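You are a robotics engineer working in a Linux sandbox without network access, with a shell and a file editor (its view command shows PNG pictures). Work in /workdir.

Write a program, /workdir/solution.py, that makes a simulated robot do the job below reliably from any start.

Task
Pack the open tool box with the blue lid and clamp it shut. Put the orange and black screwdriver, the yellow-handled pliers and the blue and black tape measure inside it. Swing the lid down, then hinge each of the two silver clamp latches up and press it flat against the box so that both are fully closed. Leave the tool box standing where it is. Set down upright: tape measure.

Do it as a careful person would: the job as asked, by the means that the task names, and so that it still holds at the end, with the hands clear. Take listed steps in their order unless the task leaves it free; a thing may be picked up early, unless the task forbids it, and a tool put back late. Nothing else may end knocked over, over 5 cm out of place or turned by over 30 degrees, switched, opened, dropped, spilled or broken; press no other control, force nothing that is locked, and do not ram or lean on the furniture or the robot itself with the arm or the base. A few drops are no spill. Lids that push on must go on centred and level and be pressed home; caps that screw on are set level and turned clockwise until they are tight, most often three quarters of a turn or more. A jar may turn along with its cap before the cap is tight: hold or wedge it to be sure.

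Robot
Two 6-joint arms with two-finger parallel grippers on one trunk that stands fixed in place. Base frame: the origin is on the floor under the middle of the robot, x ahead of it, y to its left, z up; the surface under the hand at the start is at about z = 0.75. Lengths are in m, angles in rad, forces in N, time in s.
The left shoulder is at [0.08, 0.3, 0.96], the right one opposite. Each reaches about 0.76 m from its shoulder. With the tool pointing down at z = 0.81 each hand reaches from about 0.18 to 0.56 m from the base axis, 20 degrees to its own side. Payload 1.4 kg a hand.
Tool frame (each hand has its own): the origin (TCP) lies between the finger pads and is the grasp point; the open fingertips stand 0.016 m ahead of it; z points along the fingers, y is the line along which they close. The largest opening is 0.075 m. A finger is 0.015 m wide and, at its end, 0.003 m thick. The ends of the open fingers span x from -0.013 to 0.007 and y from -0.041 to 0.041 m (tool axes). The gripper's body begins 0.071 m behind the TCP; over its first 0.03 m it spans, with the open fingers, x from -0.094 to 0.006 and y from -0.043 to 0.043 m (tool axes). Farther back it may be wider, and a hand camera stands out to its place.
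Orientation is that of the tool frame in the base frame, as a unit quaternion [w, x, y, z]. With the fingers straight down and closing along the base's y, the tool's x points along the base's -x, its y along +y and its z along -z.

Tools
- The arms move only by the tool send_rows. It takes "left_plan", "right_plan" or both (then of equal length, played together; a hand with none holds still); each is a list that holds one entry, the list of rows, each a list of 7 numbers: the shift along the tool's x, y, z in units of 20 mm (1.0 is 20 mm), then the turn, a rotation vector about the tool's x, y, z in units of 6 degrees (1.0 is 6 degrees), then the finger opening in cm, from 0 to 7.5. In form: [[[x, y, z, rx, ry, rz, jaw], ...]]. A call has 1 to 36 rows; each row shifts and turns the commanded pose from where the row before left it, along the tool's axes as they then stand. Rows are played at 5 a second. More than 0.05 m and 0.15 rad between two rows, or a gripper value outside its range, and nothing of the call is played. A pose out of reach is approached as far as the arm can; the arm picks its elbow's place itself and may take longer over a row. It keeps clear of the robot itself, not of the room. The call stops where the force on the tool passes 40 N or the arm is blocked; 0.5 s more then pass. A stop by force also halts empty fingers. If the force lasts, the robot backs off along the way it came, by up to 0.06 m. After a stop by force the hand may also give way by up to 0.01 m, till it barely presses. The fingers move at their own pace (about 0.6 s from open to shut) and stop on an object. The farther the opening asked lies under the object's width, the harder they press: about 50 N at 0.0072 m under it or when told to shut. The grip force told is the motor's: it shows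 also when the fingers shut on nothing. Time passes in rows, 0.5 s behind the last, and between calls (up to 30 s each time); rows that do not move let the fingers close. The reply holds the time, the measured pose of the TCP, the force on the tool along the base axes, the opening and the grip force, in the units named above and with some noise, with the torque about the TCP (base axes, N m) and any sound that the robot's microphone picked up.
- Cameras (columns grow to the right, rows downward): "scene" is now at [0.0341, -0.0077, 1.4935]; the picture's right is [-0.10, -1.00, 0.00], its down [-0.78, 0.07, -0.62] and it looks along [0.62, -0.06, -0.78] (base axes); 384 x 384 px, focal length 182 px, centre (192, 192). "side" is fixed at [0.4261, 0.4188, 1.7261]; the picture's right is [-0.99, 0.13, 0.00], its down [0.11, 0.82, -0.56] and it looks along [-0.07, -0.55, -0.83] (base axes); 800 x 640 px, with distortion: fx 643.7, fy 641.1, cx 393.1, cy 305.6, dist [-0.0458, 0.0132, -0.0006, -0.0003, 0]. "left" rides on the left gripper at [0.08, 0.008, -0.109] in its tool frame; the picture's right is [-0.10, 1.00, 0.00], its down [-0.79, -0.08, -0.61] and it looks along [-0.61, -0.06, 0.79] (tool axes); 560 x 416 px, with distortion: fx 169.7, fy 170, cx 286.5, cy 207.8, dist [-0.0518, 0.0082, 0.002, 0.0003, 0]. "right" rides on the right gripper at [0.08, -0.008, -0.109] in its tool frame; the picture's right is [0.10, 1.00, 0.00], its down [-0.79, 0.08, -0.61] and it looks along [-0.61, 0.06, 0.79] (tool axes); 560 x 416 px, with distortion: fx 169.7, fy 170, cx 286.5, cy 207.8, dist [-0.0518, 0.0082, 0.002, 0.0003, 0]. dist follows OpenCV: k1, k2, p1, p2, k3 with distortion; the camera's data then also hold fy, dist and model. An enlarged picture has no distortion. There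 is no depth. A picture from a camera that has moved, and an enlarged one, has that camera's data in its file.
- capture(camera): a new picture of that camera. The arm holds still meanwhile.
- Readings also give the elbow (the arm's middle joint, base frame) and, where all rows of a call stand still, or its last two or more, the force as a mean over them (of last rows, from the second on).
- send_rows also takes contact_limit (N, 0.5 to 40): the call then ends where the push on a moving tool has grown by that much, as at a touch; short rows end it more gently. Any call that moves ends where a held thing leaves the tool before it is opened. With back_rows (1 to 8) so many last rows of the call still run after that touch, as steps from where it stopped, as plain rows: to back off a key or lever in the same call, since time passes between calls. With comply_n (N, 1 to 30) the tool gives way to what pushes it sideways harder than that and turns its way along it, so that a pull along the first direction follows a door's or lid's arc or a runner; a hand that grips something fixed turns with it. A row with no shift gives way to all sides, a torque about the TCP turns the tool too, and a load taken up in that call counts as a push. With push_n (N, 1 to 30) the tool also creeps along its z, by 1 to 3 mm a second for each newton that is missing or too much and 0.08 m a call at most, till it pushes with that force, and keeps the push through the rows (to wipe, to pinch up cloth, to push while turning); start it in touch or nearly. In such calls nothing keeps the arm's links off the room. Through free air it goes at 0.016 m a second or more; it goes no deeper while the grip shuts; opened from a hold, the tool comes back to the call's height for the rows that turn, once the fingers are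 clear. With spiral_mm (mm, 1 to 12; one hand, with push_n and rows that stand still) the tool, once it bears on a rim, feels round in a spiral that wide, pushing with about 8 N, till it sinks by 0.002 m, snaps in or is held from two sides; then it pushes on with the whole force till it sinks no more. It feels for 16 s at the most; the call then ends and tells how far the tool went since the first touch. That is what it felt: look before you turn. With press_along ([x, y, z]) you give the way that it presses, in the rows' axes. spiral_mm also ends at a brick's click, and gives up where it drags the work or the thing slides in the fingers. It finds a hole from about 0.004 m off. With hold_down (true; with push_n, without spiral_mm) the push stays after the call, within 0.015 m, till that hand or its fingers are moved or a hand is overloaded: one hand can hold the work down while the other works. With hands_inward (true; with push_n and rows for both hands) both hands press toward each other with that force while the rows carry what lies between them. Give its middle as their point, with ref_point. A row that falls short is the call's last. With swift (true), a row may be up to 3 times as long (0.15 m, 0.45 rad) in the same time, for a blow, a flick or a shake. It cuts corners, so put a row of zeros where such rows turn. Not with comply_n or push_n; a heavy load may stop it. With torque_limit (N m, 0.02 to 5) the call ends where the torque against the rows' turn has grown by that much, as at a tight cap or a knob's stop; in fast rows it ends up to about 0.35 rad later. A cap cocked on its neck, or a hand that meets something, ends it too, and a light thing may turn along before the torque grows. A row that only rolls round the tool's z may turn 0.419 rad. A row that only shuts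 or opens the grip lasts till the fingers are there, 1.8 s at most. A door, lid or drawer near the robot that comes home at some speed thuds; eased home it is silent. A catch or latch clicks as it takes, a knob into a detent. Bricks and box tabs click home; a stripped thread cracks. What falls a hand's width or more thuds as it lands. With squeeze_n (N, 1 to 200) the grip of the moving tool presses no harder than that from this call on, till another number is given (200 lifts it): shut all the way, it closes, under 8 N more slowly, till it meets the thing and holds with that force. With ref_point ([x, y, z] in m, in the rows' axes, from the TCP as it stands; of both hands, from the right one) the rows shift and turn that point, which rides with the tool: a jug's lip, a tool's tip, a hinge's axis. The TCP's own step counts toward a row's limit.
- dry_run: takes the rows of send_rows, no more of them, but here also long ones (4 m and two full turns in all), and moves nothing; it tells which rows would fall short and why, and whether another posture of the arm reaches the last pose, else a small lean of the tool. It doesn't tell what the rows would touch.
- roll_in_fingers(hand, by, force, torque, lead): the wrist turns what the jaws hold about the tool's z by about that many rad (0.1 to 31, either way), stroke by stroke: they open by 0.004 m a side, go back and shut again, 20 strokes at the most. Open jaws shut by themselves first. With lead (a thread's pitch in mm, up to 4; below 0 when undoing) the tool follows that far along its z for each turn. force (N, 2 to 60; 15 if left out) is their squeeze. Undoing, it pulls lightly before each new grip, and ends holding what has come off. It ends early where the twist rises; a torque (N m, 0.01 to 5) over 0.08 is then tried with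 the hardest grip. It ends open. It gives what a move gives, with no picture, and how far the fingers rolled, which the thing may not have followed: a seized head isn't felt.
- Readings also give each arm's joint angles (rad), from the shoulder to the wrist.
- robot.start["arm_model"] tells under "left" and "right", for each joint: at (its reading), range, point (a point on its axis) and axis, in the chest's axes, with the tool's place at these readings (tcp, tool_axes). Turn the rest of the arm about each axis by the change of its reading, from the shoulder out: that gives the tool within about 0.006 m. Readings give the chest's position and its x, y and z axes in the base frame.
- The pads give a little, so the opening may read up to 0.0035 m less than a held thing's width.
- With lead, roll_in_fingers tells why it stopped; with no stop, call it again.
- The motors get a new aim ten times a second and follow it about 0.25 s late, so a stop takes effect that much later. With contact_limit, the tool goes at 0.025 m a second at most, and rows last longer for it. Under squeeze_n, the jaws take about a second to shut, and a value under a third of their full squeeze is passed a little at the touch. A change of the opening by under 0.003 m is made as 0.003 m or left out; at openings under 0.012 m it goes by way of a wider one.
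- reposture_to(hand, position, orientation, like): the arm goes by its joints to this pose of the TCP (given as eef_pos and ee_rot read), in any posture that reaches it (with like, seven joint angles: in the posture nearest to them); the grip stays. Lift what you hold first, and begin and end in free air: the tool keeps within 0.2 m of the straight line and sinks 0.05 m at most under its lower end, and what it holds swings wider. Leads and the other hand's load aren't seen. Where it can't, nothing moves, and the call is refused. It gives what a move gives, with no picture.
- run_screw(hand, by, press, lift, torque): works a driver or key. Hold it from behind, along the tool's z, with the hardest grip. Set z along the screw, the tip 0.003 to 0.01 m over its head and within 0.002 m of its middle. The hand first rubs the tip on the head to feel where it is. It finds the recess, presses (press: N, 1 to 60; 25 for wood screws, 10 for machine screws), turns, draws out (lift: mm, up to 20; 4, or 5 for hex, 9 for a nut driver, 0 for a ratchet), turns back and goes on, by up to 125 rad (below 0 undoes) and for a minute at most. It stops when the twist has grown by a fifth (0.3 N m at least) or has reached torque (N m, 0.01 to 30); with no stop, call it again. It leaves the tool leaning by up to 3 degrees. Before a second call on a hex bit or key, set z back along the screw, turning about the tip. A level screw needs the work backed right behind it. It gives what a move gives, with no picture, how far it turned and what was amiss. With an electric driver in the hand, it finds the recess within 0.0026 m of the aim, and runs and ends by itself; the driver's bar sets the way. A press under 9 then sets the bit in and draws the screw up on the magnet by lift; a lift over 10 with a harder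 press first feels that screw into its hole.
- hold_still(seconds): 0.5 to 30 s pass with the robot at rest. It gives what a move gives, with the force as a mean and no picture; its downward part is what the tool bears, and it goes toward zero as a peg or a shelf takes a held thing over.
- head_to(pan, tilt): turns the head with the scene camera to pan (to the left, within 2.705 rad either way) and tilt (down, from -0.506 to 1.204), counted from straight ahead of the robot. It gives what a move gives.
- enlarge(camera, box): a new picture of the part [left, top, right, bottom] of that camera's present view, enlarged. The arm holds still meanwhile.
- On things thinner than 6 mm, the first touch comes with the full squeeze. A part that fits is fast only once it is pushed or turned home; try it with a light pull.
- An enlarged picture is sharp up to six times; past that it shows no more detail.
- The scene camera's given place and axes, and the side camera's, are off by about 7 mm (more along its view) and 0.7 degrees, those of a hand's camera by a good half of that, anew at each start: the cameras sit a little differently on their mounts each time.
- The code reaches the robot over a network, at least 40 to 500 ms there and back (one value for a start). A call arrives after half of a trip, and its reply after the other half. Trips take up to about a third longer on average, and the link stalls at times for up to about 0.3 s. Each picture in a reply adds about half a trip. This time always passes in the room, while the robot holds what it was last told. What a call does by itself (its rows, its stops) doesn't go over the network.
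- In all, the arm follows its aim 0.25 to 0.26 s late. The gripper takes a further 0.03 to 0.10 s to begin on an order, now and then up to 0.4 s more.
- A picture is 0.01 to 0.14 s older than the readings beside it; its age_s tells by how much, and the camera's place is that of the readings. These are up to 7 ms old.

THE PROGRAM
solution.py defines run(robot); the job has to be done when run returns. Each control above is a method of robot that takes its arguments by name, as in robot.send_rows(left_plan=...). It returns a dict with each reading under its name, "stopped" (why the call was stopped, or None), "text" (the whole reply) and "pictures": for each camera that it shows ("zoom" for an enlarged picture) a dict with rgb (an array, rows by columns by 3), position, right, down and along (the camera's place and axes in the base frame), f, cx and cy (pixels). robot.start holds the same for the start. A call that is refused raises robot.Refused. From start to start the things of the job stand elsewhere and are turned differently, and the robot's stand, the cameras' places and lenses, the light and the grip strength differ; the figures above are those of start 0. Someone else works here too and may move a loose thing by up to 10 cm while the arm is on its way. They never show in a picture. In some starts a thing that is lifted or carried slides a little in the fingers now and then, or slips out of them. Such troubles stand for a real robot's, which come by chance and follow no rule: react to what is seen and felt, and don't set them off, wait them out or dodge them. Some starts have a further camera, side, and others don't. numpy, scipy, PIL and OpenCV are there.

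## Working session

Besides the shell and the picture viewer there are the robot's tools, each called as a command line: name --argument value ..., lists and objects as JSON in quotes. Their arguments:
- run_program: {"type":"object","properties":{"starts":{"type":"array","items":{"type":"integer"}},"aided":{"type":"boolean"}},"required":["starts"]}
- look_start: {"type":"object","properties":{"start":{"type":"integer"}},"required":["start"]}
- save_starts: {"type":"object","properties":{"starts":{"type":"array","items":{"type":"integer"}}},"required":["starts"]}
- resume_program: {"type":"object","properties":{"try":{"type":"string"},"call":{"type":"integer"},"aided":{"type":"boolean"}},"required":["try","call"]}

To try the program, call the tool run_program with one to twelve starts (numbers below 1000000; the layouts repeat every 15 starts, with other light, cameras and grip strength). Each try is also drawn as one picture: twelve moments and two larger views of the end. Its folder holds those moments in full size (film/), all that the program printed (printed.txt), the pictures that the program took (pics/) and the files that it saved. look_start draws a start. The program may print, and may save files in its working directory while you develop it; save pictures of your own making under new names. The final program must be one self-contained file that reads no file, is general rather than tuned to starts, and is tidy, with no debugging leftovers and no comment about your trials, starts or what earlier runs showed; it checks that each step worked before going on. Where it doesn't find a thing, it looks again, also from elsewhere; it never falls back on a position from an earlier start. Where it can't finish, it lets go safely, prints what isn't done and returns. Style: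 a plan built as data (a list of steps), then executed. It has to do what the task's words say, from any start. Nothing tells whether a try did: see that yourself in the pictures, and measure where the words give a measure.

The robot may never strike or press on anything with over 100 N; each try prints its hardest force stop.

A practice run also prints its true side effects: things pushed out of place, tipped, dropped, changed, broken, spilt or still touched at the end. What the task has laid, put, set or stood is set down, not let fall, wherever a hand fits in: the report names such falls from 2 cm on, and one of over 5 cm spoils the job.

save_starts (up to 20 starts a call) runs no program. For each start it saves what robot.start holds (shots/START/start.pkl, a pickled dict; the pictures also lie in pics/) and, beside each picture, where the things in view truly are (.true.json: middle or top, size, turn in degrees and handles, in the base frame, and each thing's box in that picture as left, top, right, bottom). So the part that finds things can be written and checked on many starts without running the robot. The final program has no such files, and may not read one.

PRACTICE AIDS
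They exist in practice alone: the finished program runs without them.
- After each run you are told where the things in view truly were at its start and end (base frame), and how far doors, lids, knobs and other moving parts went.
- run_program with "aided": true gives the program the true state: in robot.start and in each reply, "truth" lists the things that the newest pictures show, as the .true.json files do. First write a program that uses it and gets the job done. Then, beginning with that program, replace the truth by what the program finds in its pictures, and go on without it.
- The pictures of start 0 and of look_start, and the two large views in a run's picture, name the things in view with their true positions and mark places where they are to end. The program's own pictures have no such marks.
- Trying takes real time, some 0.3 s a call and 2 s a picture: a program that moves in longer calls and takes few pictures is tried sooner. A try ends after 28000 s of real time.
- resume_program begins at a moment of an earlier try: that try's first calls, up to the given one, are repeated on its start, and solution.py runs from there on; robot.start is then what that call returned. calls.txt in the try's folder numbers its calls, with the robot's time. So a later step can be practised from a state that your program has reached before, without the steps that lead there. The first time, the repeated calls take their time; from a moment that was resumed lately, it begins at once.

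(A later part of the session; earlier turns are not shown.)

```bash
cd /workdir && cat parts/30_vision.py parts/40_reach.py
```

```text
# ---------------------------------------------------------------------------------------------
# Vision: the outlines of coloured models are fitted to the edges in a picture.
# ---------------------------------------------------------------------------------------------

ON_TABLE = (0.03, 0.03, 0, 0, 0, 0.4)


def ramp(value, low, high):
    return np.clip((value - low) / (high - low), 0, 1)


class Picture:
    """A picture with its camera, and maps of how far each pixel has each colour."""

    def __init__(self, data, camera=None):
        axes = np.column_stack([data[key] for key in ('right', 'down', 'along')])
        self.camera = facing(data['position'], axes[:, 2], axes[:, 0]) if camera is None else camera
        self.focal = np.array([data['f'], data.get('fy', data['f'])])
        self.centre = np.array([data['cx'], data['cy']]) - 0.5
        self.distortion = np.array(data.get('dist', np.zeros(5)), float)
        self.size = np.array(data['rgb'].shape[1::-1])
        rgb = cv2.GaussianBlur(np.asarray(data['rgb'], np.float32), (0, 0), 0.7)
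        light = rgb.mean(axis=2)
        greyish = np.ptp(rgb, axis=2) < 0.3 * light
        self.rgb = rgb / np.median(rgb[greyish & (light >= np.percentile(light[greyish], 85))], axis=0)
        red, green, blue = np.moveaxis(np.log(self.rgb + 0.06), 2, 0)
        light = self.rgb.mean(axis=2)
        bluish, warm = ramp(blue - red, 0.15, 0.4), ramp(red - blue, 0.25, 0.55) * ramp(light, 0.1, 0.25)
        plain, hue = (1 - bluish) * (1 - warm), np.arctan2(green - blue, red - green) / DEG
        self.maps = {'blue': bluish,
                     'azure': bluish * ramp(np.abs(hue + 110), 22, 12),
                     'yellow': warm * ramp(np.abs(hue - 80), 22, 14),
                     'orange': warm * ramp(np.abs(hue - 39), 20, 13),
                     'dark': plain * ramp(light, 0.55, 0.3),
                     'light': plain * ramp(light, 0.3, 0.55)}

    @property
    def eye(self):
        return self.camera[:3, 3]

    def pixels(self, points):
        """Where points of the room show. Points far out of view get a pixel outside the picture."""
        x, y, z = np.moveaxis((points - self.eye) @ self.camera[:3, :3], -1, 0)
        hidden = 2.4 * z < np.hypot(x, y) + 0.01
        x, y = x / np.where(hidden, 1, z), y / np.where(hidden, 1, z)
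        k1, k2, p1, p2, k3 = self.distortion
        r2 = x * x + y * y
        gain = 1 + r2 * (k1 + r2 * (k2 + r2 * k3))
        bent = np.stack([x * gain + 2 * p1 * x * y + p2 * (r2 + 2 * x * x),
                         y * gain + 2 * p2 * x * y + p1 * (r2 + 2 * y * y)], axis=-1)
        return np.where(hidden[..., None], -1e4, self.centre + self.focal * bent)

    def points_at(self, pixels, height):
        """The points at a given height that show at these pixels."""
        flat = cv2.undistortPoints(((pixels - self.centre) / self.focal)[:, None], np.eye(3), self.distortion)
        rays = np.column_stack([flat[:, 0], np.ones(len(pixels))]) @ self.camera[:3, :3].T
        return self.eye + rays * (height - self.eye[2]) / np.minimum(rays[:, 2:], -1e-3)

    def across(self, frame, points, ways):
        """The pixels of points on a model's outline, and the outline's normals there."""
        pixels = self.pixels(carry(frame, points))
        along = unit(self.pixels(carry(frame, points + 1e-5 * ways)) - pixels + 1e-12)
        return pixels, along[:, ::-1] * [-1, 1]

    def shows(self, pixels):
        return np.all((pixels > 3) & (pixels < self.size - 4), axis=-1)

    @staticmethod
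    def read(image, pixels):
        return cv2.remap(image, pixels.astype(np.float32), None, cv2.INTER_LINEAR, borderMode=cv2.BORDER_REPLICATE)

    def edges(self, pixels, normals, colour, reach):
        """How far along each normal the colour ends, and how clear that edge is (0 to 1).

        Where the colour goes on all the way, as with black before black, the clarity is not a number.
        """
        gap = 5
        offsets = np.arange(-2 * reach - gap, 2 * reach + gap + 1) / 2
        track = pixels[:, None] + offsets[:, None] * normals[:, None]
        share, rgb = self.read(self.maps[colour], track), self.read(self.rgb, track)
        ending = np.clip(share[:, :-2 * gap] - share[:, 2 * gap:], 0, 1)
        contrast = np.linalg.norm(rgb[:, gap + 1:1 - gap] - rgb[:, gap - 1:-1 - gap], axis=2)
        offsets = offsets[gap:-gap]
        merit = ending * contrast * np.exp(-0.7 * (offsets / reach) ** 2)
        best = merit.argmax(axis=1)
        peak = (np.abs(np.arange(len(offsets)) - best[:, None]) <= 2) * merit ** 2 + 1e-15
        clarity = np.where(share.min(axis=1) > 0.6, np.nan, ending[np.arange(len(best)), best])
        return peak @ offsets / peak.sum(axis=1), clarity


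def in_sight(eye, points, screens):
    seen = np.ones(len(points), bool)
    for screen in screens:
        seen &= screen.entry(eye, points) > 1
    return seen


def visible_outline(picture, solids, frame, screens, spacing):
    """Yields (solid, points, ways) for the stretches of a model's outline that the camera sees."""
    eye = carry(inverse(frame), picture.eye)[0]
    for solid in solids:
        if solid.colour is None:
            continue
        points, ways = solid.outline(eye, spacing)
        seen = picture.shows(picture.pixels(carry(frame, points)))
        beyond = points + 1.5 / picture.focal[0] * np.cross(points - eye, ways)
        entries = np.array([np.full(len(points), 1e9) if other is solid else other.entry(eye, beyond) for other in solids])
        alike = np.array([other is not solid and other.colour in (solid.colour, None) for other in solids])
        seen &= (entries.min(axis=0) > 0.97) & ~alike[entries.argmin(axis=0)]
        seen &= in_sight(picture.eye, carry(frame, points), screens)
        if seen.any():
            yield solid, points[seen], ways[seen]


def contrast(picture, solids, frame):
    """How far edges between any colours bear out a model's outline (0 to 1). This serves for shiny metal."""
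    steps = [0.0]
    for _, points, ways in visible_outline(picture, solids, frame, (), 2 / picture.focal[0]):
        pixels, normals = picture.across(frame, points, ways)
        outer, inner = np.log(picture.read(picture.rgb, np.array([pixels + 1.5 * normals, pixels - 1.5 * normals])) + 0.06)
        steps.extend(np.linalg.norm(outer - inner, axis=1))
    return ramp(np.array(steps), 0.05, 0.35).mean()


class Fit:
    """A model's pose, fitted to the edges in a picture.

    slack: how far the pose may be off, as shifts along and turns about the pivot's axes (the room's,
    if there is no pivot). reach: how far from the guess edges are looked for.
    support: the share of the visible outline that the picture bears out.
    """

    def __init__(self, picture, solids, guess, slack, screens=(), pivot=None, reach=0.02):
        self.picture, self.pose, self.support, self.count = picture, guess, 0.0, 0
        corners = carry(guess, np.vstack([solid.corners for solid in solids]))
        distance = np.linalg.norm(corners - picture.eye, axis=1).mean()
        spacing = np.clip(np.ptp(corners, axis=0).max() / distance / 40, 2 / picture.focal[0], 0.03)
        pivot = pose(guess[:3, 3]) if pivot is None else pivot

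        def poses(amounts):
            return pivot @ nudged(np.eye(4), *np.split(amounts * slack, 2, axis=-1)) @ inverse(pivot) @ guess

        amounts = np.zeros(6)
        for span in np.geomspace(max(reach / distance * picture.focal[0], 3), 3, 7).round().astype(int):
            self.match(solids, screens, spacing, span)
            if len(self.points) < 8:
                return
            for _ in range(3):
                misses = self.misses(poses(amounts + np.vstack([np.zeros(6), 1e-3 * np.eye(6)])))
                slopes, miss = (misses[1:] - misses[0]).T / 1e-3, misses[0]
                scale, prior = span / 3, len(miss) / 25
                weight = self.clarity / (1 + (miss / scale) ** 2) ** 2 / scale ** 2 * (np.abs(slopes).max(axis=1) < 1e3)
                amounts -= np.linalg.solve(slopes.T * weight @ slopes + prior * np.eye(6),
                                           slopes.T @ (weight * miss) + prior * amounts)
            self.pose = poses(amounts)
        self.count = len(miss)
        self.support = np.mean((np.abs(miss) < max(1.5, 0.0015 / distance * picture.focal[0])) & (self.clarity > 0.3))

    @property
    def merit(self):
        return self.support * np.sqrt(self.count)

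    def match(self, solids, screens, spacing, span):
        """Pairs points of the outline with the edges that lie across them, at most span pixels away."""
        picture, rows = self.picture, [np.zeros((0, 7))]
        for solid, points, ways in visible_outline(picture, solids, self.pose, screens, spacing):
            pixels, normals = picture.across(self.pose, points, ways)
            offsets, clarity = picture.edges(pixels, normals, solid.colour, span)
            rows.append(np.column_stack([points, normals, dot(pixels, normals) + offsets, clarity])[np.isfinite(clarity)])
        rows = np.vstack(rows)
        self.points, self.normals, self.edges, self.clarity = rows[:, :3], rows[:, 3:5], rows[:, 5], rows[:, 6]

    def misses(self, frame):
        """By how many pixels the paired points miss their edges with the model at a pose."""
        return dot(self.picture.pixels(carry(frame, self.points)), self.normals) - self.edges


def best_of(fits, least=0.0):
    """The fit of most merit among those with a least merit, if there is one."""
    return max((fit for fit in fits if fit.merit >= least), key=lambda fit: fit.merit, default=None)


def best_fit(picture, solids, guesses, slack, screens=(), pivot=None, reach=0.02):
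    """The fit with the most support from several guesses, polished."""
    best = best_of(Fit(picture, solids, guess, slack, screens, pivot, reach) for guess in guesses)
    return Fit(picture, solids, best.pose, slack, screens, pivot, reach / 2)


def search_picture(picture, solids, mark, ground, allowed, screens):
    """Fits of a model that rests on the ground, one for each patch of its mark's colour.

    allowed(points) tells where the model's parts may lie.
    """
    colour, middle = mark
    rows, columns = np.nonzero(picture.maps[colour] > 0.6)
    if len(rows) < 8:
        return []
    pixels = np.column_stack([columns, rows])[::1 + len(rows) // 3000].astype(float)
    points = picture.points_at(pixels, ground + middle[2])
    points = points[allowed(points) & in_sight(picture.eye, points, screens)]
    size = np.ptp(np.vstack([solid.corners for solid in solids if solid.colour == colour]), axis=0).max()
    parts = np.array([solid.corners.mean(axis=0) for solid in solids])
    fits = []
    while len(points) >= 8 and len(fits) < 4:
        seeds = points[::1 + len(points) // 100]
        near = np.linalg.norm(points - seeds[:, None], axis=2) < size
        patch = near[near.sum(axis=1).argmax()]
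        guesses = pose(points[patch].mean(axis=0)) @ turn(Z, np.arange(12) * 30 * DEG) @ pose(-np.array(middle))
        tries = [Fit(picture, solids, guess, ON_TABLE, screens, reach=size / 4) for guess in guesses]
        best = best_of(fit for fit in tries if allowed(carry(fit.pose, parts)).all())
        if best:
            fits.append(Fit(picture, solids, best.pose, ON_TABLE, screens, reach=size / 8))
        points = points[~patch]
    return fits


# ---------------------------------------------------------------------------------------------
# Reach and clearance
# ---------------------------------------------------------------------------------------------

DOWN = facing(np.zeros(3), -Z, -X)


class Kinematics:
    """Closed-form inverse kinematics of one arm, with its sizes taken from the robot's own model."""

    def __init__(self, model, chest):
        points, axes = np.array(model['point']) + chest, np.array(model['axis'])
        tool = facing(np.array(model['tcp']) + chest, *np.array(model['tool_axes'])[[2, 0]])
        wrist = points[6] + axes[6] * dot(points[5] - points[6], axes[6])
        joints = [0, 1, 3, 4, 5, 6]
        self.base = np.append(points[0, :2], points[1, 2])
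        self.shoulder = np.linalg.norm(points[1] - self.base)
        self.upper, self.fore, self.link = np.linalg.norm(np.diff([*points[[1, 3, 4]], wrist], axis=0), axis=1)
        self.wrist = carry(inverse(tool), wrist)[0]
        self.signs = np.round([axes[0, 2], -1, -1, -1, axes[5, 0], -axes[6, 2]])
        self.zeros = np.array(model['at'])[joints] - self.signs * self.solve(tool)[0]
        self.low, self.high = np.array(model['range'])[joints].T
        self.points, self.axes, self.home = points[joints], axes[joints], np.array(model['at'])[joints]

    def solve(self, tool):
        """The joints' angles, the reach to spare, and the places of elbow, forearm's end and wrist motor."""
        wrist, z = carry(tool, self.wrist)[..., 0, :], tool[..., :3, 2]
        out = unit((wrist - self.base) * [1, 1, 0])
        across = np.cross(Z, out)
        link = unit(z - dot(z, across)[..., None] * across)
        shoulder, end = self.base + self.shoulder * out, wrist - self.link * link
        far, high = dot(end - shoulder, out), (end - shoulder)[..., 2]
        span = np.hypot(far, high)
        bend = (self.upper ** 2 + span ** 2 - self.fore ** 2) / (2 * self.upper * span)
        upper = np.arctan2(high, far) + np.arccos(np.clip(bend, -1, 1))
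        fore = np.arctan2(high - self.upper * np.sin(upper), far - self.upper * np.cos(upper))
        back = np.cross(across, link)
        angles = np.stack([np.arctan2(out[..., 1], out[..., 0]), upper, wrap(fore - upper),
                           wrap(np.arctan2(link[..., 2], dot(link, out)) - fore),
                           np.arcsin(np.clip(dot(z, across), -1, 1)),
                           np.arctan2(dot(np.cross(z, back), tool[..., :3, 0]), dot(back, tool[..., :3, 0]))], -1)
        elbow = shoulder + self.upper * (np.cos(upper)[..., None] * out + np.sin(upper)[..., None] * Z)
        return angles, self.upper + self.fore - span, np.stack([elbow, end, wrist - 0.07 * back], axis=-2)

    def joints(self, tool):
        return self.zeros + self.signs * self.solve(tool)[0]

    def margin(self, tool, offsets):
        """The room to the nearest joint limit in rad, with 0.1 m of spare reach counting as 1 rad."""
        angles, spare, _ = self.solve(tool)
        angles = self.zeros + self.signs * angles + offsets
        return np.minimum(np.minimum(angles - self.low, self.high - angles).min(axis=-1), 10 * spare)

    def bent(self, tool, offsets):
        """Where the tool gets to from a pose when the joints turn on by the offsets."""
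        turns = self.joints(tool) - self.home
        steps = [pose(self.points) @ pose(np.zeros(3), rotation(self.axes * angles[:, None])) @ pose(-self.points)
                 for angles in (turns + offsets, turns)]
        return np.linalg.multi_dot(steps[0]) @ inverse(np.linalg.multi_dot(steps[1])) @ tool

    def balls(self, tool, opening):
        """Centres and radii of balls that cover the hand and the forearm."""
        hand = hand_balls(opening)
        mix = np.array([[0.75, 0.25, 0], [0.5, 0.5, 0], [0.25, 0.75, 0], [0, 1, 0], [0, 0, 1]])
        centres = np.concatenate([carry(tool, hand[:, :3]), mix @ self.solve(tool)[2]], axis=-2)
        return centres, np.append(hand[:, 3], [0.045, 0.045, 0.045, 0.05, 0.045])


def hand_balls(opening):
    """Rows of (x, y, z, radius) in the tool frame; the bulky parts include a margin."""
    finger = [(0.003 - 0.001 * k, opening / 2 + radius - 0.001, z, radius, 0.003 + slant)
              for k, (z, radius, slant) in enumerate([(0.013, 0.0025, 0), (0.005, 0.0035, 0.007),
                                                      (-0.005, 0.0055, 0.015), (-0.018, 0.008, 0.025),
                                                      (-0.035, 0.011, 0.042), (-0.058, 0.015, 0.072)])]
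    fingers_ = [(x, side * y, z, radius) for side in (-1, 1) for front, y, z, radius, slant in finger
                for x in np.linspace(front, -slant, 2 + int(slant / 0.022))]
    body = [(x, y, -0.083, 0.027) for x in (-0.012, -0.044, -0.076) for y in (-0.028, 0, 0.028)]
    rest = [(-0.044, 0, -0.12, 0.04), (-0.044, 0, -0.166, 0.045), (0.015, 0, -0.125, 0.02),
            (0.05, 0, -0.125, 0.02), (0.088, 0, -0.117, 0.03)]
    return np.array(fingers_ + body + rest)


class Obstacle:
    """A cuboid to keep clear of."""

    def __init__(self, frame, xs, ys, zs):
        low, high = np.array([xs, ys, zs]).T
        self.inward, self.half = inverse(frame @ pose((low + high) / 2)), (high - low) / 2

    def distance(self, points):
        beyond = np.abs(self.inward[:3, :3] @ points.reshape(-1, 3).T + self.inward[:3, 3:]) - self.half[:, None]
        distance = np.sqrt(np.sum(np.maximum(beyond, 0) ** 2, axis=0)) + np.minimum(beyond.max(axis=0), 0)
        return distance.reshape(points.shape[:-1])


PLATFORM = (-0.07, 0.17), (-0.42, 0.42), (0.815, 0.89)


def box_obstacles(box, lid, latches):
    return [Obstacle(box, *wall) for wall in WALLS] + [
        Obstacle(box @ lid_frame(lid), (-BOX_X, BOX_X), (-0.202, 0), (0, LID_THICK)),
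        Obstacle(box @ lid_frame(lid), (-0.07, 0.07), (-0.112, -0.092), (0, 0.085))] + [
        Obstacle(box @ latch_frame(side, angle), (-0.025, 0.025), (-0.023, 0.004), (-0.005, 0.052))
        for side, angle in latches.items()]


def bounding(frame, points):
    return Obstacle(frame, *zip(points.min(axis=0), points.max(axis=0)))


def body_obstacles(body):
    groups = [[solid.corners for solid in body.shape.solids if (solid.colour is None) == steel] for steel in (False, True)]
    return [bounding(body.pose, np.vstack(group)) for group in groups if group]


def clearance(centres, radii, obstacles):
    least = np.ones(centres.shape[:-2])
    for obstacle in obstacles:
        least = np.minimum(least, (obstacle.distance(centres) - radii).min(axis=-1))
    return least
```

```bash
cd /workdir && cat parts/50_arm.py parts/60_planning.py
```

```text
# ---------------------------------------------------------------------------------------------
# The arms
# ---------------------------------------------------------------------------------------------

class Trouble(Exception):
    """Something did not go as planned. The step is taken up again from what is seen."""


class Calibration:
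    """What an arm's readings don't tell: how its base is shifted, its joints are offset and its camera sits."""

    SPREAD = np.array([0.018, 0.018, 0.007] + [0.02, 0.025, 0.025, 0.05, 0.035, 0.07] + [0.004] * 3 + [0.005] * 3)

    def __init__(self, kinematics, mount):
        self.kinematics, self.nominal_mount, self.views = kinematics, mount, []
        self.adopt(np.zeros(15))

    def adopt(self, amounts):
        self.amounts = amounts
        self.base, self.offsets, by, spin = np.split(amounts * self.SPREAD, [3, 9, 12])
        self.mount = nudged(self.nominal_mount, by, spin)

    def true(self, reading):
        return moved(self.kinematics.bent(reading, self.offsets), self.base)

    def read(self, tool):
        return self.kinematics.bent(moved(tool, -self.base), -self.offsets)

    def add(self, fit, reading=None, frame=np.eye(4)):
        """Learns from the fit of a model of known frame; without a reading, the model is part of the hand."""
        self.views.append((fit, reading, frame))
        self.adopt(least_squares(self.misses, self.amounts, loss='soft_l1', ftol=1e-4).x)

    def misses(self, amounts):
        self.adopt(amounts)
        misses = [amounts]
        for fit, reading, frame in self.views:
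            camera = self.mount if reading is None else self.true(reading) @ self.mount
            miss = fit.misses(fit.picture.camera @ inverse(camera) @ frame)
            trust = fit.clarity * (np.abs(fit.misses(fit.pose)) < 2)
            misses.append(miss * np.sqrt(trust * 25 / fit.count))
        return np.concatenate(misses)


class Arm:
    """One arm with its camera. Poses given to it are true ones: it allows for the error of its readings."""

    def __init__(self, robot, side):
        start = robot.start
        self.robot, self.side = robot, side
        self.kinematics = Kinematics(start['arm_model'][side], np.array(start['chest position']))
        self.take(start)
        self.aim, self.jaw = self.reading, WIDE
        self.error, self.lag = np.zeros((2, 3)), np.zeros((2, 3))
        self.mount = inverse(self.reading) @ Picture(start['pictures'][side]).camera
        self.calibration, self.calibrated = Calibration(self.kinematics, self.mount), False
        self.load = None
        outward = np.sign(self.kinematics.base[1])
        self.rest = pose(self.kinematics.base + [0.29, 0.09 * outward, 0.04]) @ turn(Y, -15 * DEG) @ DOWN
        centres, radii = self.kinematics.balls(self.rest, WIDE)
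        twin = centres * [1, -1, 1]
        self.twin = bounding(np.eye(4), np.vstack([twin - radii[:, None], twin + radii[:, None]]))

    def take(self, reply):
        w, x, y, z = reply[self.side + '_ee_rot']
        self.reading = pose(reply[self.side + '_eef_pos'], Rotation.from_quat([x, y, z, w]).as_matrix())
        self.opening, self.text = float(reply[self.side + '_opening']), reply.get('text', '')
        self.force = np.array(reply[self.side + '_ft_force'])

    @property
    def pose(self):
        return nudged(self.calibration.true(self.reading), *self.error)

    @property
    def body(self):
        """The other arm at rest and the robot's platform: where it is, and where the arm's own guard takes it to be."""
        beside = shift(0.25, self.kinematics.base[1] / 2, 0.8) @ DOWN
        drift = difference(beside, self.calibration.true(beside))[0]
        return [self.twin] + [Obstacle(pose(by), *PLATFORM) for by in (self.calibration.base - 0.01 * X, drift)]

    def as_read(self, tool):
        return self.calibration.read(nudged(tool, *-self.error))

    def margin(self, tool):
        return self.kinematics.margin(moved(tool, -self.calibration.base), -self.calibration.offsets)

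    def room(self, tool, obstacles, opening, load=None, ground=TABLE):
        """The least distance from the arm and a load to the robot and the obstacles, and from its bulk to the ground."""
        centres, radii = self.kinematics.balls(tool, opening)
        above = np.where(radii > 0.009, centres[..., 2] - radii - ground + 0.01, 1).min(axis=-1)
        if load:
            more_centres, more_radii = load.carried(tool).balls()
            centres, radii = np.concatenate([centres, more_centres], axis=-2), np.append(radii, more_radii)
        doubt = 0 if self.calibrated else 0.02
        return np.minimum(above, clearance(centres, radii, obstacles + self.body)) - doubt

    def rating(self, tool, obstacles, opening, allowance=0.0):
        """1 or more where a pose has ample reach and room, below 0 where it cannot be taken."""
        rating = self.margin(tool) / 0.25
        near = rating > -0.5
        rating[near] = np.minimum(rating[near], (self.room(tool[near], obstacles, opening) + allowance) / 0.015)
        return rating

    def play(self, aims, **options):
        """Sends one row for each commanded pose."""
        heard = ''
        for first in range(0, len(aims), 36):
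            chunk = np.array([self.aim, *aims[first:first + 36]])
            by, spin = (np.einsum('ni,nij->nj', step, chunk[:-1, :3, :3])
                        for step in difference(chunk[:-1], chunk[1:]))
            rows = np.column_stack([by / 0.02, spin / (6 * DEG), np.full(len(by), min(100 * self.jaw, 7.5))])
            reply = self.robot.send_rows(**{self.side + '_plan': [rows.tolist()]}, **options)
            self.take(reply)
            heard += self.text
            if reply['stopped'] or 'out of reach' in self.text:
                self.aim, self.lag = self.reading, np.zeros((2, 3))
                raise Trouble(f'the {self.side} arm stopped: {reply["stopped"] or "out of reach"}')
            self.aim = chunk[-1]
        self.text = heard

    def move(self, *goals, step=0.03):
        """Goes through the goals in straight lines, by at most a step in each row."""
        aims = [self.aim]
        for goal in goals:
            aims.extend(between(aims[-1], nudged(self.as_read(goal), *self.lag), step, min(0.13, 8 * step)))
        self.play(aims[1:])

    def settle(self, goal, tolerance=0.0015, rounds=4, weights=(1, 1, 1)):
        """Aims beyond the goal until the soft joints have really brought the hand there."""
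        for _ in range(rounds):
            by, spin = difference(self.pose, goal)
            by = by * weights
            if np.linalg.norm(by) < tolerance and np.linalg.norm(spin) < 10 * tolerance:
                break
            self.lag = np.clip(self.lag + 0.9 * np.array([by, spin]), [[-0.03], [-0.15]], [[0.03], [0.15]])
            self.move(goal, step=0.02)

    def lower(self, goal, above=0.02):
        """Goes straight down toward a pose, and on, until the hand or its load rests on something."""
        self.settle(moved(goal, above * Z), weights=(1, 1, 0))
        heights, forces = [self.pose[2, 3]], [self.force[2]]
        for height in np.arange(above - 0.006, -0.035, -0.006):
            aim = moved(goal, height * Z)
            self.move(aim)
            heights.append(self.pose[2, 3])
            forces.append(self.force[2])
            stalls = len(heights) > 4 and heights[-3] - heights[-1] < 0.004
            presses = len(heights) > 2 and heights[-2] - heights[-1] < 0.004 and forces[-1] > min(forces[1:]) + 7
            if stalls or presses:
                self.move(moved(aim, 0.005 * Z))
                return
            if heights[-1] > goal[2, 3] + 0.003:
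                self.lag[:, :2] += 0.6 * np.array(difference(self.pose, aim))[:, :2]
        raise Trouble(f'the {self.side} hand met nothing to rest on')

    def grip(self, opening, force=200, rows=3):
        self.jaw = opening
        self.play([self.aim] * rows, squeeze_n=force)

    def holds(self, grip):
        return self.jaw == 0 and abs(self.opening - grip.width) < 0.006

    def let_go(self, opening):
        """Opens the fingers, if there is anything between them, and rises."""
        self.load = None
        if self.opening > 0.005:
            self.grip(opening, rows=4)
        self.rise()

    def rise(self):
        self.move(moved(self.pose, 0.045 * Z), step=0.01)

    def put_down(self):
        """Sets what is still in the fingers down on whatever lies below."""
        self.grip(0, rows=4)
        if self.opening > 0.005:
            centres, radii = self.load.carried(self.pose).balls()
            height = (centres[:, 2] - radii).min() - TABLE
            self.lower(moved(self.pose, -height * Z), above=height)
        self.let_go(min(self.opening + 0.018, WIDE))

    def look(self):
        """A picture from the hand, with its camera where it is believed to be."""
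        picture = Picture(self.robot.capture(camera=self.side)['pictures'][self.side])
        self.reading = picture.camera @ inverse(self.mount)
        picture.camera = self.pose @ self.calibration.mount
        return picture

    def screens(self):
        return hand_screens(self.pose, self.opening)

    def learn(self, solids, frame, screens):
        """Improves the calibration by how the fingers and a thing of known place show. Tells whether that does."""
        picture = self.look()
        about, spins = pose(picture.eye), 4 * DEG * np.vstack([np.zeros(3), np.eye(3), -np.eye(3)])
        guesses = nudged(about, np.zeros(3), spins) @ inverse(about) @ frame
        far = best_fit(picture, solids, guesses, [0.02] * 3 + [0.1] * 3, self.screens() + screens, self.pose, 0.03)
        near = Fit(picture, fingers(self.opening), self.pose, [0.005] * 3 + [0] * 3, reach=0.01)
        if near.support > 0.7 and near.count > 20:
            self.calibration.add(near)
        shows = far.support > 0.55 and far.count > 50
        if shows:
            self.calibration.add(far, self.reading, frame)
        return shows

    def sight(self, solids, frame, screens):
        """Takes out what error is left in this posture, by how a thing of known place shows. Gives the picture."""
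        self.error[:] = 0
        picture = self.look()
        fit = Fit(picture, solids, frame, [0.003] * 3 + [0.006] * 3, self.screens() + screens, self.pose, 0.015)
        if fit.support > 0.5:
            correction = frame @ inverse(fit.pose)
            self.error[:] = difference(self.pose, correction @ self.pose)
            picture.camera = correction @ picture.camera
        elif fit.support < 0.15 and fit.count >= 40 and not self.load:
            raise Trouble(f'the {self.side} hand has lost its bearings')
        return picture


# ---------------------------------------------------------------------------------------------
# Planning
# ---------------------------------------------------------------------------------------------

HOVER, TILT = 0.04, 45 * DEG


def search(cost, bounds, count, climbers):
    """The cheapest point within the bounds that ever fewer climbers, with ever shorter steps, find."""
    low, high = np.array(bounds, float).T
    points = RANDOM.uniform(low, high, (count, len(low)))
    costs = cost(points)
    for stride, keep in zip(np.geomspace(0.15, 0.008, 14), np.geomspace(climbers, 2, 14).astype(int)):
        points = points[np.argsort(costs)[:keep], None]
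        steps = RANDOM.normal(size=(keep, max(12, 3 * climbers // keep), len(low)))
        steps[:, 0] = 0
        tries = np.clip(points + stride * (high - low) * steps, low, high)
        costs = cost(tries.reshape(-1, len(low))).reshape(keep, -1)
        points, costs = tries[np.arange(keep), costs.argmin(axis=1)], costs.min(axis=1)
    return points[costs.argmin()]


def shortfall(*ratings):
    """A cost that grows as ratings fall below ample."""
    return sum(np.maximum(1.4 - rating, 0) ** 2 for rating in ratings)


def route(arm, start, goal, obstacles, opening, load=None):
    """Poses that lead from start to goal: up and out, across above the table's clutter, down and in."""
    share = np.linspace(0, 1, 11)[1:, None]

    def paths(points):
        first, last = (nudged(end, part[:, :3], part[:, 3:] @ np.eye(3)[:2])[:, None]
                       for end, part in ((start, points[:, :5]), (goal, points[:, 5:10])))
        by, spin = difference(first, last)
        long_way = points[:, None, 13:] > 0.8
        spin = spin * np.where(long_way, 1 - 2 * np.pi / np.linalg.norm(spin + 1e-9, axis=2, keepdims=True), 1)
        across = nudged(first, share * by + np.sin(np.pi * share) * points[:, None, 10:13], share * spin)
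        legs = [nudged(a, *(share[1::2] * d for d in difference(a, b))) for a, b in ((start, first), (last, goal))]
        return np.concatenate([legs[0], across, legs[1]], axis=1), np.linalg.norm(spin[:, 0], axis=1)

    def cost(points):
        poses, spin = paths(points)
        ground = TABLE + np.array([0.0] * 4 + [0.07] * 11 + [0.0] * 5)
        room = arm.room(poses, obstacles, opening, load, ground[:, None])
        room = np.minimum(room, np.where(ground > TABLE, poses[..., 2, 3] - ground, 1))
        length = np.linalg.norm(np.diff(poses[..., :3, 3], axis=1), axis=2).sum(axis=1)
        length += np.linalg.norm(points[:, :3], axis=1) / 5
        turning = spin + np.abs(points[:, [3, 4, 8, 9]]).sum(axis=1)
        return shortfall(arm.margin(poses) / 0.15, room / 0.025).sum(axis=1) + 12 * length + 0.8 * turning

    via = [(-0.06, 0.06), (-0.06, 0.06), (0, 0.2), (-0.35, 0.35), (-0.35, 0.35)]
    for climbers in (12, 24, 48):
        best = search(cost, via + via + [(-0.12, 0.12), (-0.12, 0.12), (0, 0.12), (0, 1)], 25 * climbers, climbers)
        path = paths(best[None])[0][0]
        poses = np.array([start, goal, *path])
        spares = (arm.margin(poses) - 0.03, 0.02), (arm.room(poses, obstacles, opening, load), 0.005)
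        if all(spare.min() > min(spare[:2].min() - leeway, 0) for spare, leeway in spares):
            return path
    raise Trouble(f'there is no clear way for the {arm.side} arm')


def plan_views(arm, box, solids, obstacles, count):
    """A round of roomy poses from which the hand's camera sees the box, in postures as unlike as can be."""
    spots, pitch, roll, spin = np.split(RANDOM.uniform(
        [-0.36, -0.3, 0.1, -0.9, -0.7, -2.5], [0.2, 0.15, 0.33, 0.3, 0.7, 2.5], (20000, 6)), [3, 4, 5], axis=1)
    tools = pose(carry(box, spots)) @ turn(Y, pitch[:, 0]) @ turn(X, roll[:, 0]) @ turn(Z, spin[:, 0]) @ DOWN
    corners = np.vstack([solid.corners for solid in solids[:2]])
    right, down, along = np.moveaxis(carry(inverse(tools @ arm.mount) @ box, corners), -1, 0)
    in_view = (np.abs(right) < 1.5 * along) & (down < 0.5 * along) & (down > -1.15 * along)
    tools = tools[(in_view.mean(axis=1) > 0.8) & (arm.margin(tools) > 0.3) & (tools[:, 0, 3] > 0.28)]
    tools = np.array([arm.pose, *tools[arm.room(tools, obstacles, WIDE) > 0.04]])
    joints = arm.kinematics.joints(tools) * [2, 2, 2, 1, 1, 0.5]
    apart = np.linalg.norm(joints - joints[:, None], axis=2)
    chosen = [0, 1 + apart[0, 1:].argmin()]
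    while len(chosen) <= count:
        chosen.append(1 + apart[chosen[1:], 1:].min(axis=0).argmax())
    for k in range(1, count):
        chosen[k:] = sorted(chosen[k:], key=apart[chosen[k - 1]].__getitem__)
    return tools[chosen[1:]]


def grasps(shape, grip, points):
    """The tool's pose from a grip's spot as it closes, and as it holds, from (flip, tilt, lean, twist, along)."""
    flip, tilt, lean, twist, along = points[:, :5].T
    height, hand = grip.spot[2, 3], turn(Y, tilt) @ turn(Z, flip) @ shift(z=0.016) @ DOWN
    if shape.upright:
        # Flat sides line up with the pads, so the closing fingers rock the thing onto its outer edge.
        edge = shift(y=-np.sign(lean) * grip.width / 2, z=-height)
        return shift(along) @ edge @ turn(X, lean) @ inverse(edge) @ hand, shift(along) @ hand
    # The lower fingertip goes down to the table, and the closing fingers take the twist out.
    depth = height - 0.005 * np.abs(np.sin(tilt)) - grip.opening / 2 * np.abs(np.sin(lean))
    hand = turn(X, lean) @ shift(z=-depth / np.cos(lean)) @ hand
    return shift(along) @ turn(Z, twist) @ hand, shift(along) @ hand


@dataclass
class Transfer:
    """A way to move a thing."""
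    arm: Arm
    grip: Grip
    load: Body           # the thing in the tool's frame, once it is held
    grasp: np.ndarray    # the tool's pose, from the grip's spot, as the fingers close
    release: np.ndarray  # the tool's pose as they open
    rating: float
    cost: float


def plan_transfer(thing, body, grip, arm, stance, obstacles, area, bounds, merit):
    """The best grasp of a body, together with a resting pose within bounds in the area's frame.

    stance: bounds of the hand's flip and tilt. For a body without a pose, any grasp will do.
    merit(resting) gives a further rating and a cost.
    """
    limits = [*stance, *((-most, most) for most in grip.leeway), *bounds, (-4, 4), (-grip.rock, grip.rock)]
    dislikes = np.array([0, 0.12, 0.1, 0.25, 0.1, 0, 0, 0, 0.05]) / (np.array([1, TILT, *grip.leeway, 1, 1, 1, grip.rock]) ** 2 + 1e-12)
    outcome = thing.shapes[grip.outcome]

    def judge(points):
        grasp, held = grasps(body.shape, grip, points)
        x, y, yaw, rock = points[:, 5:].T
        resting = Body(outcome, area @ shift(x, y) @ turn(Z, yaw))
        rocked = grip.seat @ turn(X, rock)
        centres, radii = Body(outcome, rocked @ inverse(grip.seat)).balls()
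        sink = (outcome.balls[:, 2] - radii).min() - (centres[..., 2] - radii).min(axis=1)
        release = shift(z=sink) @ resting.pose @ rocked @ held
        rest_rating, rest_cost = merit(resting)
        ratings = [arm.rating(release, obstacles, grip.loose), arm.margin(moved(release, 0.12 * Z)) / 0.25 + 0.7,
                   clearance(*resting.balls(), obstacles) / 0.015, rest_rating]
        if body.pose is not None:
            ratings.append(arm.rating(body.pose @ grip.spot @ grasp, obstacles, grip.opening, 0.01 * body.shape.upright))
        cost = shortfall(*ratings) + points ** 2 @ dislikes + (sink / 0.03) ** 2 + rest_cost + grip.drawback
        return inverse(grip.seat @ held), grasp, release, np.min(ratings, axis=0), cost

    best = search(lambda points: judge(points)[-1], limits, count=6000, climbers=120)
    in_hand, *others = (value[0] for value in judge(best[None]))
    return Transfer(arm, grip, Body(outcome, in_hand), *others)


def first_workable(transfers, body, obstacles):
    """The first of the transfers that is within reach and has clear ways to the thing and on with it."""
    for transfer in transfers:
        arm, grip = transfer.arm, transfer.grip
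        above = moved(body.pose @ grip.spot @ transfer.grasp, HOVER * Z)
        if transfer.rating > 0:
            with suppress(Trouble):
                route(arm, arm.rest, above, obstacles, grip.opening)
                route(arm, above, moved(transfer.release, HOVER * Z), obstacles, grip.width, transfer.load)
                return transfer
    return None


def plan_packing(arms, thing, body, obstacles, box, later, bare):
    """A transfer into the box or, where no grasp serves both ends, to the table for a better grasp.

    later: the things whose berths are to stay free. bare(points) tells where the table is free.
    """
    reserved = [Obstacle(box, *other.berth, (-RIM, RIM)) for other in later]

    def options(start, grips, area, bounds, merit, tilts=((-TILT, TILT),)):
        transfers = [plan_transfer(thing, start, grip, arm, [(flip, flip), tilt], obstacles, area, bounds, merit)
                     for grip in grips for arm in arms for flip in (0, np.pi) for tilt in tilts]
        return sorted(transfers, key=lambda transfer: transfer.cost)

    def in_box(resting):
        centres, radii = resting.balls()
        off_berth = (centres.mean(axis=1) - carry(box, [*np.mean(thing.berth, axis=1), 0]))[:, :2]
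        return 1.2 + clearance(centres, radii, reserved) / 0.02, 40 * dot(off_berth, off_berth)

    floor, inside = box @ shift(z=WALL), [(-BOX_X, BOX_X), (-BOX_Y, BOX_Y)]
    direct = first_workable(options(body, body.shape.grips[:1], floor, inside, in_box), body, obstacles)
    if direct and direct.rating > 0.5:
        return direct
    sequels = options(Body(thing.shapes[0], None), thing.shapes[0].grips[:1], floor, inside, in_box,
                      TILT * np.array([(-1, -0.5), (-0.25, 0.25), (0.5, 1)]))[:8]

    def on_table(resting):
        spot = resting.pose @ resting.shape.grips[0].spot
        onward = [np.minimum(sequel.rating, sequel.arm.rating(spot @ sequel.grasp, obstacles, WIDE))
                  - (sequel.cost - sequels[0].cost) for sequel in sequels]
        covered = 1 - bare(carry(resting.pose, resting.shape.balls[:, :3] * [1.2, 1.2, 0]))
        return np.minimum(np.max(onward, axis=0), 2 - 8 * covered.mean(axis=1)), 0

    staged = first_workable(options(body, body.shape.grips, box, [(-0.26, 0.12), (-0.32, -0.13)], on_table), body, obstacles)
    if not (direct or staged):
        raise Trouble(f'there is no way to move the {thing.name}')
    return staged if staged and (not direct or staged.rating > direct.rating + 0.25) else direct


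def plan_sweep(arms, poses, choices, bounds, obstacles, opening):
    """The arm and the run of poses, from a family poses(points), that has most reach and room.

    A point begins with one of the choices; its other numbers lie within bounds, best in their middle.
    """
    def best(arm, choice):
        def cost(points):
            off_middle = (points[:, len(choice):] - np.mean(bounds, axis=1)) / np.ptp(bounds, axis=1)
            return shortfall(arm.rating(poses(points), obstacles, opening).min(axis=1)) + dot(off_middle, off_middle)

        point = search(cost, [(value, value) for value in choice] + bounds, count=100, climbers=4)[None]
        return cost(point)[0], arm, poses(point)[0]

    _, arm, sweep = min((best(arm, choice) for arm in arms for choice in choices), key=lambda option: option[0])
    if arm.rating(sweep, obstacles, opening).min() < 0:
        raise Trouble('neither arm can get there')
    return arm, sweep


def by_fingertip(tip, flip):
    """The pose of a wide open hand whose lower fingertip has a given pose, with y toward the upper one."""
    return tip @ shift(0, WIDE / 2, -0.016) @ turn(Z, flip)


def lid_sweep(box, lid, points):
    """Open fingers astride an end of the lid, from its angle down, from (end, flip, slant, dip, radius).

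    The lid comes to rest on the lower finger, whose tip ends just above the box's rim.
    """
    end, flip, slant, dip, radius = points.T[..., None]
    gap = (WIDE - LID_THICK) / 2
    angles = np.linspace(lid, (gap + 0.004) / radius[:, 0], 13, axis=1)
    tips = (lid_frame(angles) @ shift(end * (BOX_X - 0.02), -radius, -gap) @ turn(Z, np.pi / 2 + end * (np.pi / 2 - slant))
            @ turn(Y, dip * np.cos(angles)) @ facing(np.zeros(3), X, Y))
    return box @ by_fingertip(tips, flip)


def lifting_sweep(box, side, latch, points):
    """A pinch on the edges of a latch that swings it up, from (flip, first pitch, last pitch, yaw)."""
    flip, first, last, yaw = points.T[..., None]
    share = np.linspace(0, 1, 7)
    spots = carry(latch_frame(side, latch + share * (LATCH_RAISED - latch)), [0, -0.0095, 0.045])[:, 0]
    return (box @ pose(spots) @ turn(Z, yaw) @ turn(-X, first + share * (last - first))
            @ facing(-0.007 * Y, Y, -Z) @ turn(Z, flip))


def clamping_sweep(box, side, points):
    """The lower fingertip slides in under a raised latch's lip while the upper one goes over the lid."""
    flip, pitch = points.T[..., None]
    ys, zs, flatter = np.array([(-0.175, 0.119, 5 * DEG), (-0.134, 0.12, 5 * DEG), (-0.119, 0.128, 0)]).T
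    tips = shift(side * LATCH_X, ys, zs) @ turn(-X, pitch - flatter) @ facing(np.zeros(3), Y, -X)
    return box @ by_fingertip(tips, flip)
```

```bash
cd /workdir && cat parts/70_scene.py
```

```text
# ---------------------------------------------------------------------------------------------
# The scene
# ---------------------------------------------------------------------------------------------

def within_reach(points):
    return np.linalg.norm(points[..., :2], axis=-1) < 1.1


class Scene:
    """Where the tool box and the things are. The head's camera, levelled on the box, sets the frame."""

    def __init__(self, robot):
        self.robot = robot
        self.box, self.lid, self.latches = None, LID_OPEN, {-1: LATCH_OPEN, 1: LATCH_OPEN}
        self.bodies = {}
        self.whole, self.picture, self.window, self.camera_error = None, None, None, np.eye(4)

    def solids(self):
        return tool_box(self.lid, self.latches)

    def box_screens(self):
        return [solid.placed(self.box) for solid in [block(*wall) for wall in WALLS] + self.solids()[1:]]

    def thing_screens(self):
        return [solid for body in self.bodies.values() for solid in body.solids()]

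    def obstacles(self, but=None):
        return box_obstacles(self.box, self.lid, self.latches) + [
            obstacle for thing, body in self.bodies.items() if thing is not but for obstacle in body_obstacles(body)]

    def beyond_walls(self, points):
        """How far points lie outside the box, as seen from above."""
        return Obstacle(self.box, (-BOX_X, BOX_X), (-BOX_Y, BOX_Y), (-1, 1)).distance(points)

    def inside(self, thing):
        return thing in self.bodies and self.beyond_walls(self.bodies[thing].pose[:3, 3]) < 0

    def resting(self, place):
        """The pose that a thing comes to rest in, on the table or the box's floor, from a pose just above."""
        ground = TABLE + WALL * (self.beyond_walls(place[:3, 3]) < 0)
        return shift(*place[:2, 3], ground) @ turn(Z, heading(place))

    def bare(self, points):
        """How surely the table shows, and nothing else, at these points."""
        return self.picture.read(self.picture.maps['light'], self.picture.pixels(points))

    def close_up(self, window):
        window = np.clip(window, 0, self.whole.size).astype(int).ravel().tolist()
        picture = Picture(self.robot.enlarge(camera='scene', box=window)['pictures']['zoom'])
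        picture.camera = self.camera_error @ picture.camera
        return picture

    def search_box(self, picture, screens):
        mark = ('blue', carry(lid_frame(self.lid), [0, -BOX_Y, LID_THICK / 2])[0])
        return best_of(search_picture(picture, self.solids(), mark, TABLE, within_reach, screens), least=4.5)

    def find_box(self, screens):
        """Looks about for the open box, then sets the window on it and levels the camera."""
        pan, tilt = self.robot.start['head pan, tilt']
        for more_pan, more_tilt in ((0, 0), (0.5, -0.1), (-0.5, -0.1)):
            self.robot.head_to(pan=pan + more_pan, tilt=tilt + more_tilt)
            self.whole = Picture(self.robot.capture(camera='scene')['pictures']['scene'])
            if fit := self.search_box(self.whole, screens):
                break
        else:
            raise Trouble('the tool box is nowhere to be seen')
        self.box = fit.pose
        around = self.whole.pixels(carry(self.box @ turn(Z, np.arange(12) * 30 * DEG), [0.45, 0, 0])[:, 0])
        self.window = [around.min(axis=0), around.max(axis=0)]
        self.look(screens)
        seen = Fit(self.picture, self.solids(), self.box, [0.007] * 3 + [0.012] * 3, screens, self.picture.camera)
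        self.camera_error = self.box @ inverse(seen.pose)

    def look(self, screens):
        """Takes a picture, and finds the box in it with the angles of its lid and, once that is shut, its latches."""
        def fit_box(guess):
            fits = {Fit(self.picture, tool_box(lid, self.latches), guess, ON_TABLE, screens, reach=0.03): lid
                    for lid in np.linspace(0, LID_OPEN, 8)}
            return max(fits.items(), key=lambda item: item[0].support)

        self.picture = self.close_up(self.window)
        fit, lid = fit_box(self.box)
        if fit.support < 0.6 and (elsewhere := self.search_box(self.picture, screens)):
            fit, lid = max((fit, lid), fit_box(elsewhere.pose), key=lambda item: item[0].support)
        if fit.support < 0.3:
            raise Trouble('the tool box does not show clearly')
        self.lid = lid
        self.box = Fit(self.picture, self.solids(), fit.pose, ON_TABLE, screens, reach=0.01).pose
        if lid == 0:
            self.latches = {side: self.latch_angle(side) for side in self.latches}

    def latch_angle(self, side):
        picture = self.close_up(self.whole.pixels(carry(self.box, [side * LATCH_X, -0.12, 0.11])) + [[-32], [32]])
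        angle = max(np.linspace(0, LATCH_OPEN, 37),
                    key=lambda angle: contrast(picture, LATCH_PARTS, self.box @ latch_frame(side, angle)))
        return LATCH_OPEN if angle > 80 * DEG else angle

    def follow(self, thing, picture, screens):
        """Finds a thing anew, close to where it is believed to be. Tells whether it is there."""
        guesses = moved(self.bodies[thing].pose, 0.012 * np.array([0 * X, X, -X, Y, -Y]))
        fits = {best_fit(picture, shape.solids, guesses, ON_TABLE, self.box_screens() + screens, reach=0.012): shape
                for shape in thing.shapes}
        fit = best_of(fits)
        if fit.support > 0.5:
            self.bodies[thing] = Body(fits[fit], fit.pose)
        return fit.support > 0.5

    def find(self, thing, picture, screens):
        """Searches a picture for a thing in the box or around it. Tells whether it is there."""
        grounds = ((TABLE + WALL, lambda points: self.beyond_walls(points) < 0),
                   (TABLE, lambda points: np.abs(self.beyond_walls(points) - 0.16) < 0.17))
        screens = self.box_screens() + screens
        fits = {fit: shape for shape in thing.shapes for ground, allowed in grounds
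                for fit in search_picture(picture, shape.solids, shape.mark, ground, allowed, screens)}
        fit, expected = best_of(fits, least=2.5), self.bodies.pop(thing, None)
        if fit is None:
            return False
        if expected:
            near = {Fit(picture, shape.solids, expected.pose, ON_TABLE, screens): shape for shape in thing.shapes}
            fit, fits = best_of(near, least=0.9 * fit.merit) or fit, fits | near
        self.bodies[thing] = Body(fits[fit], fit.pose)
        return True
```

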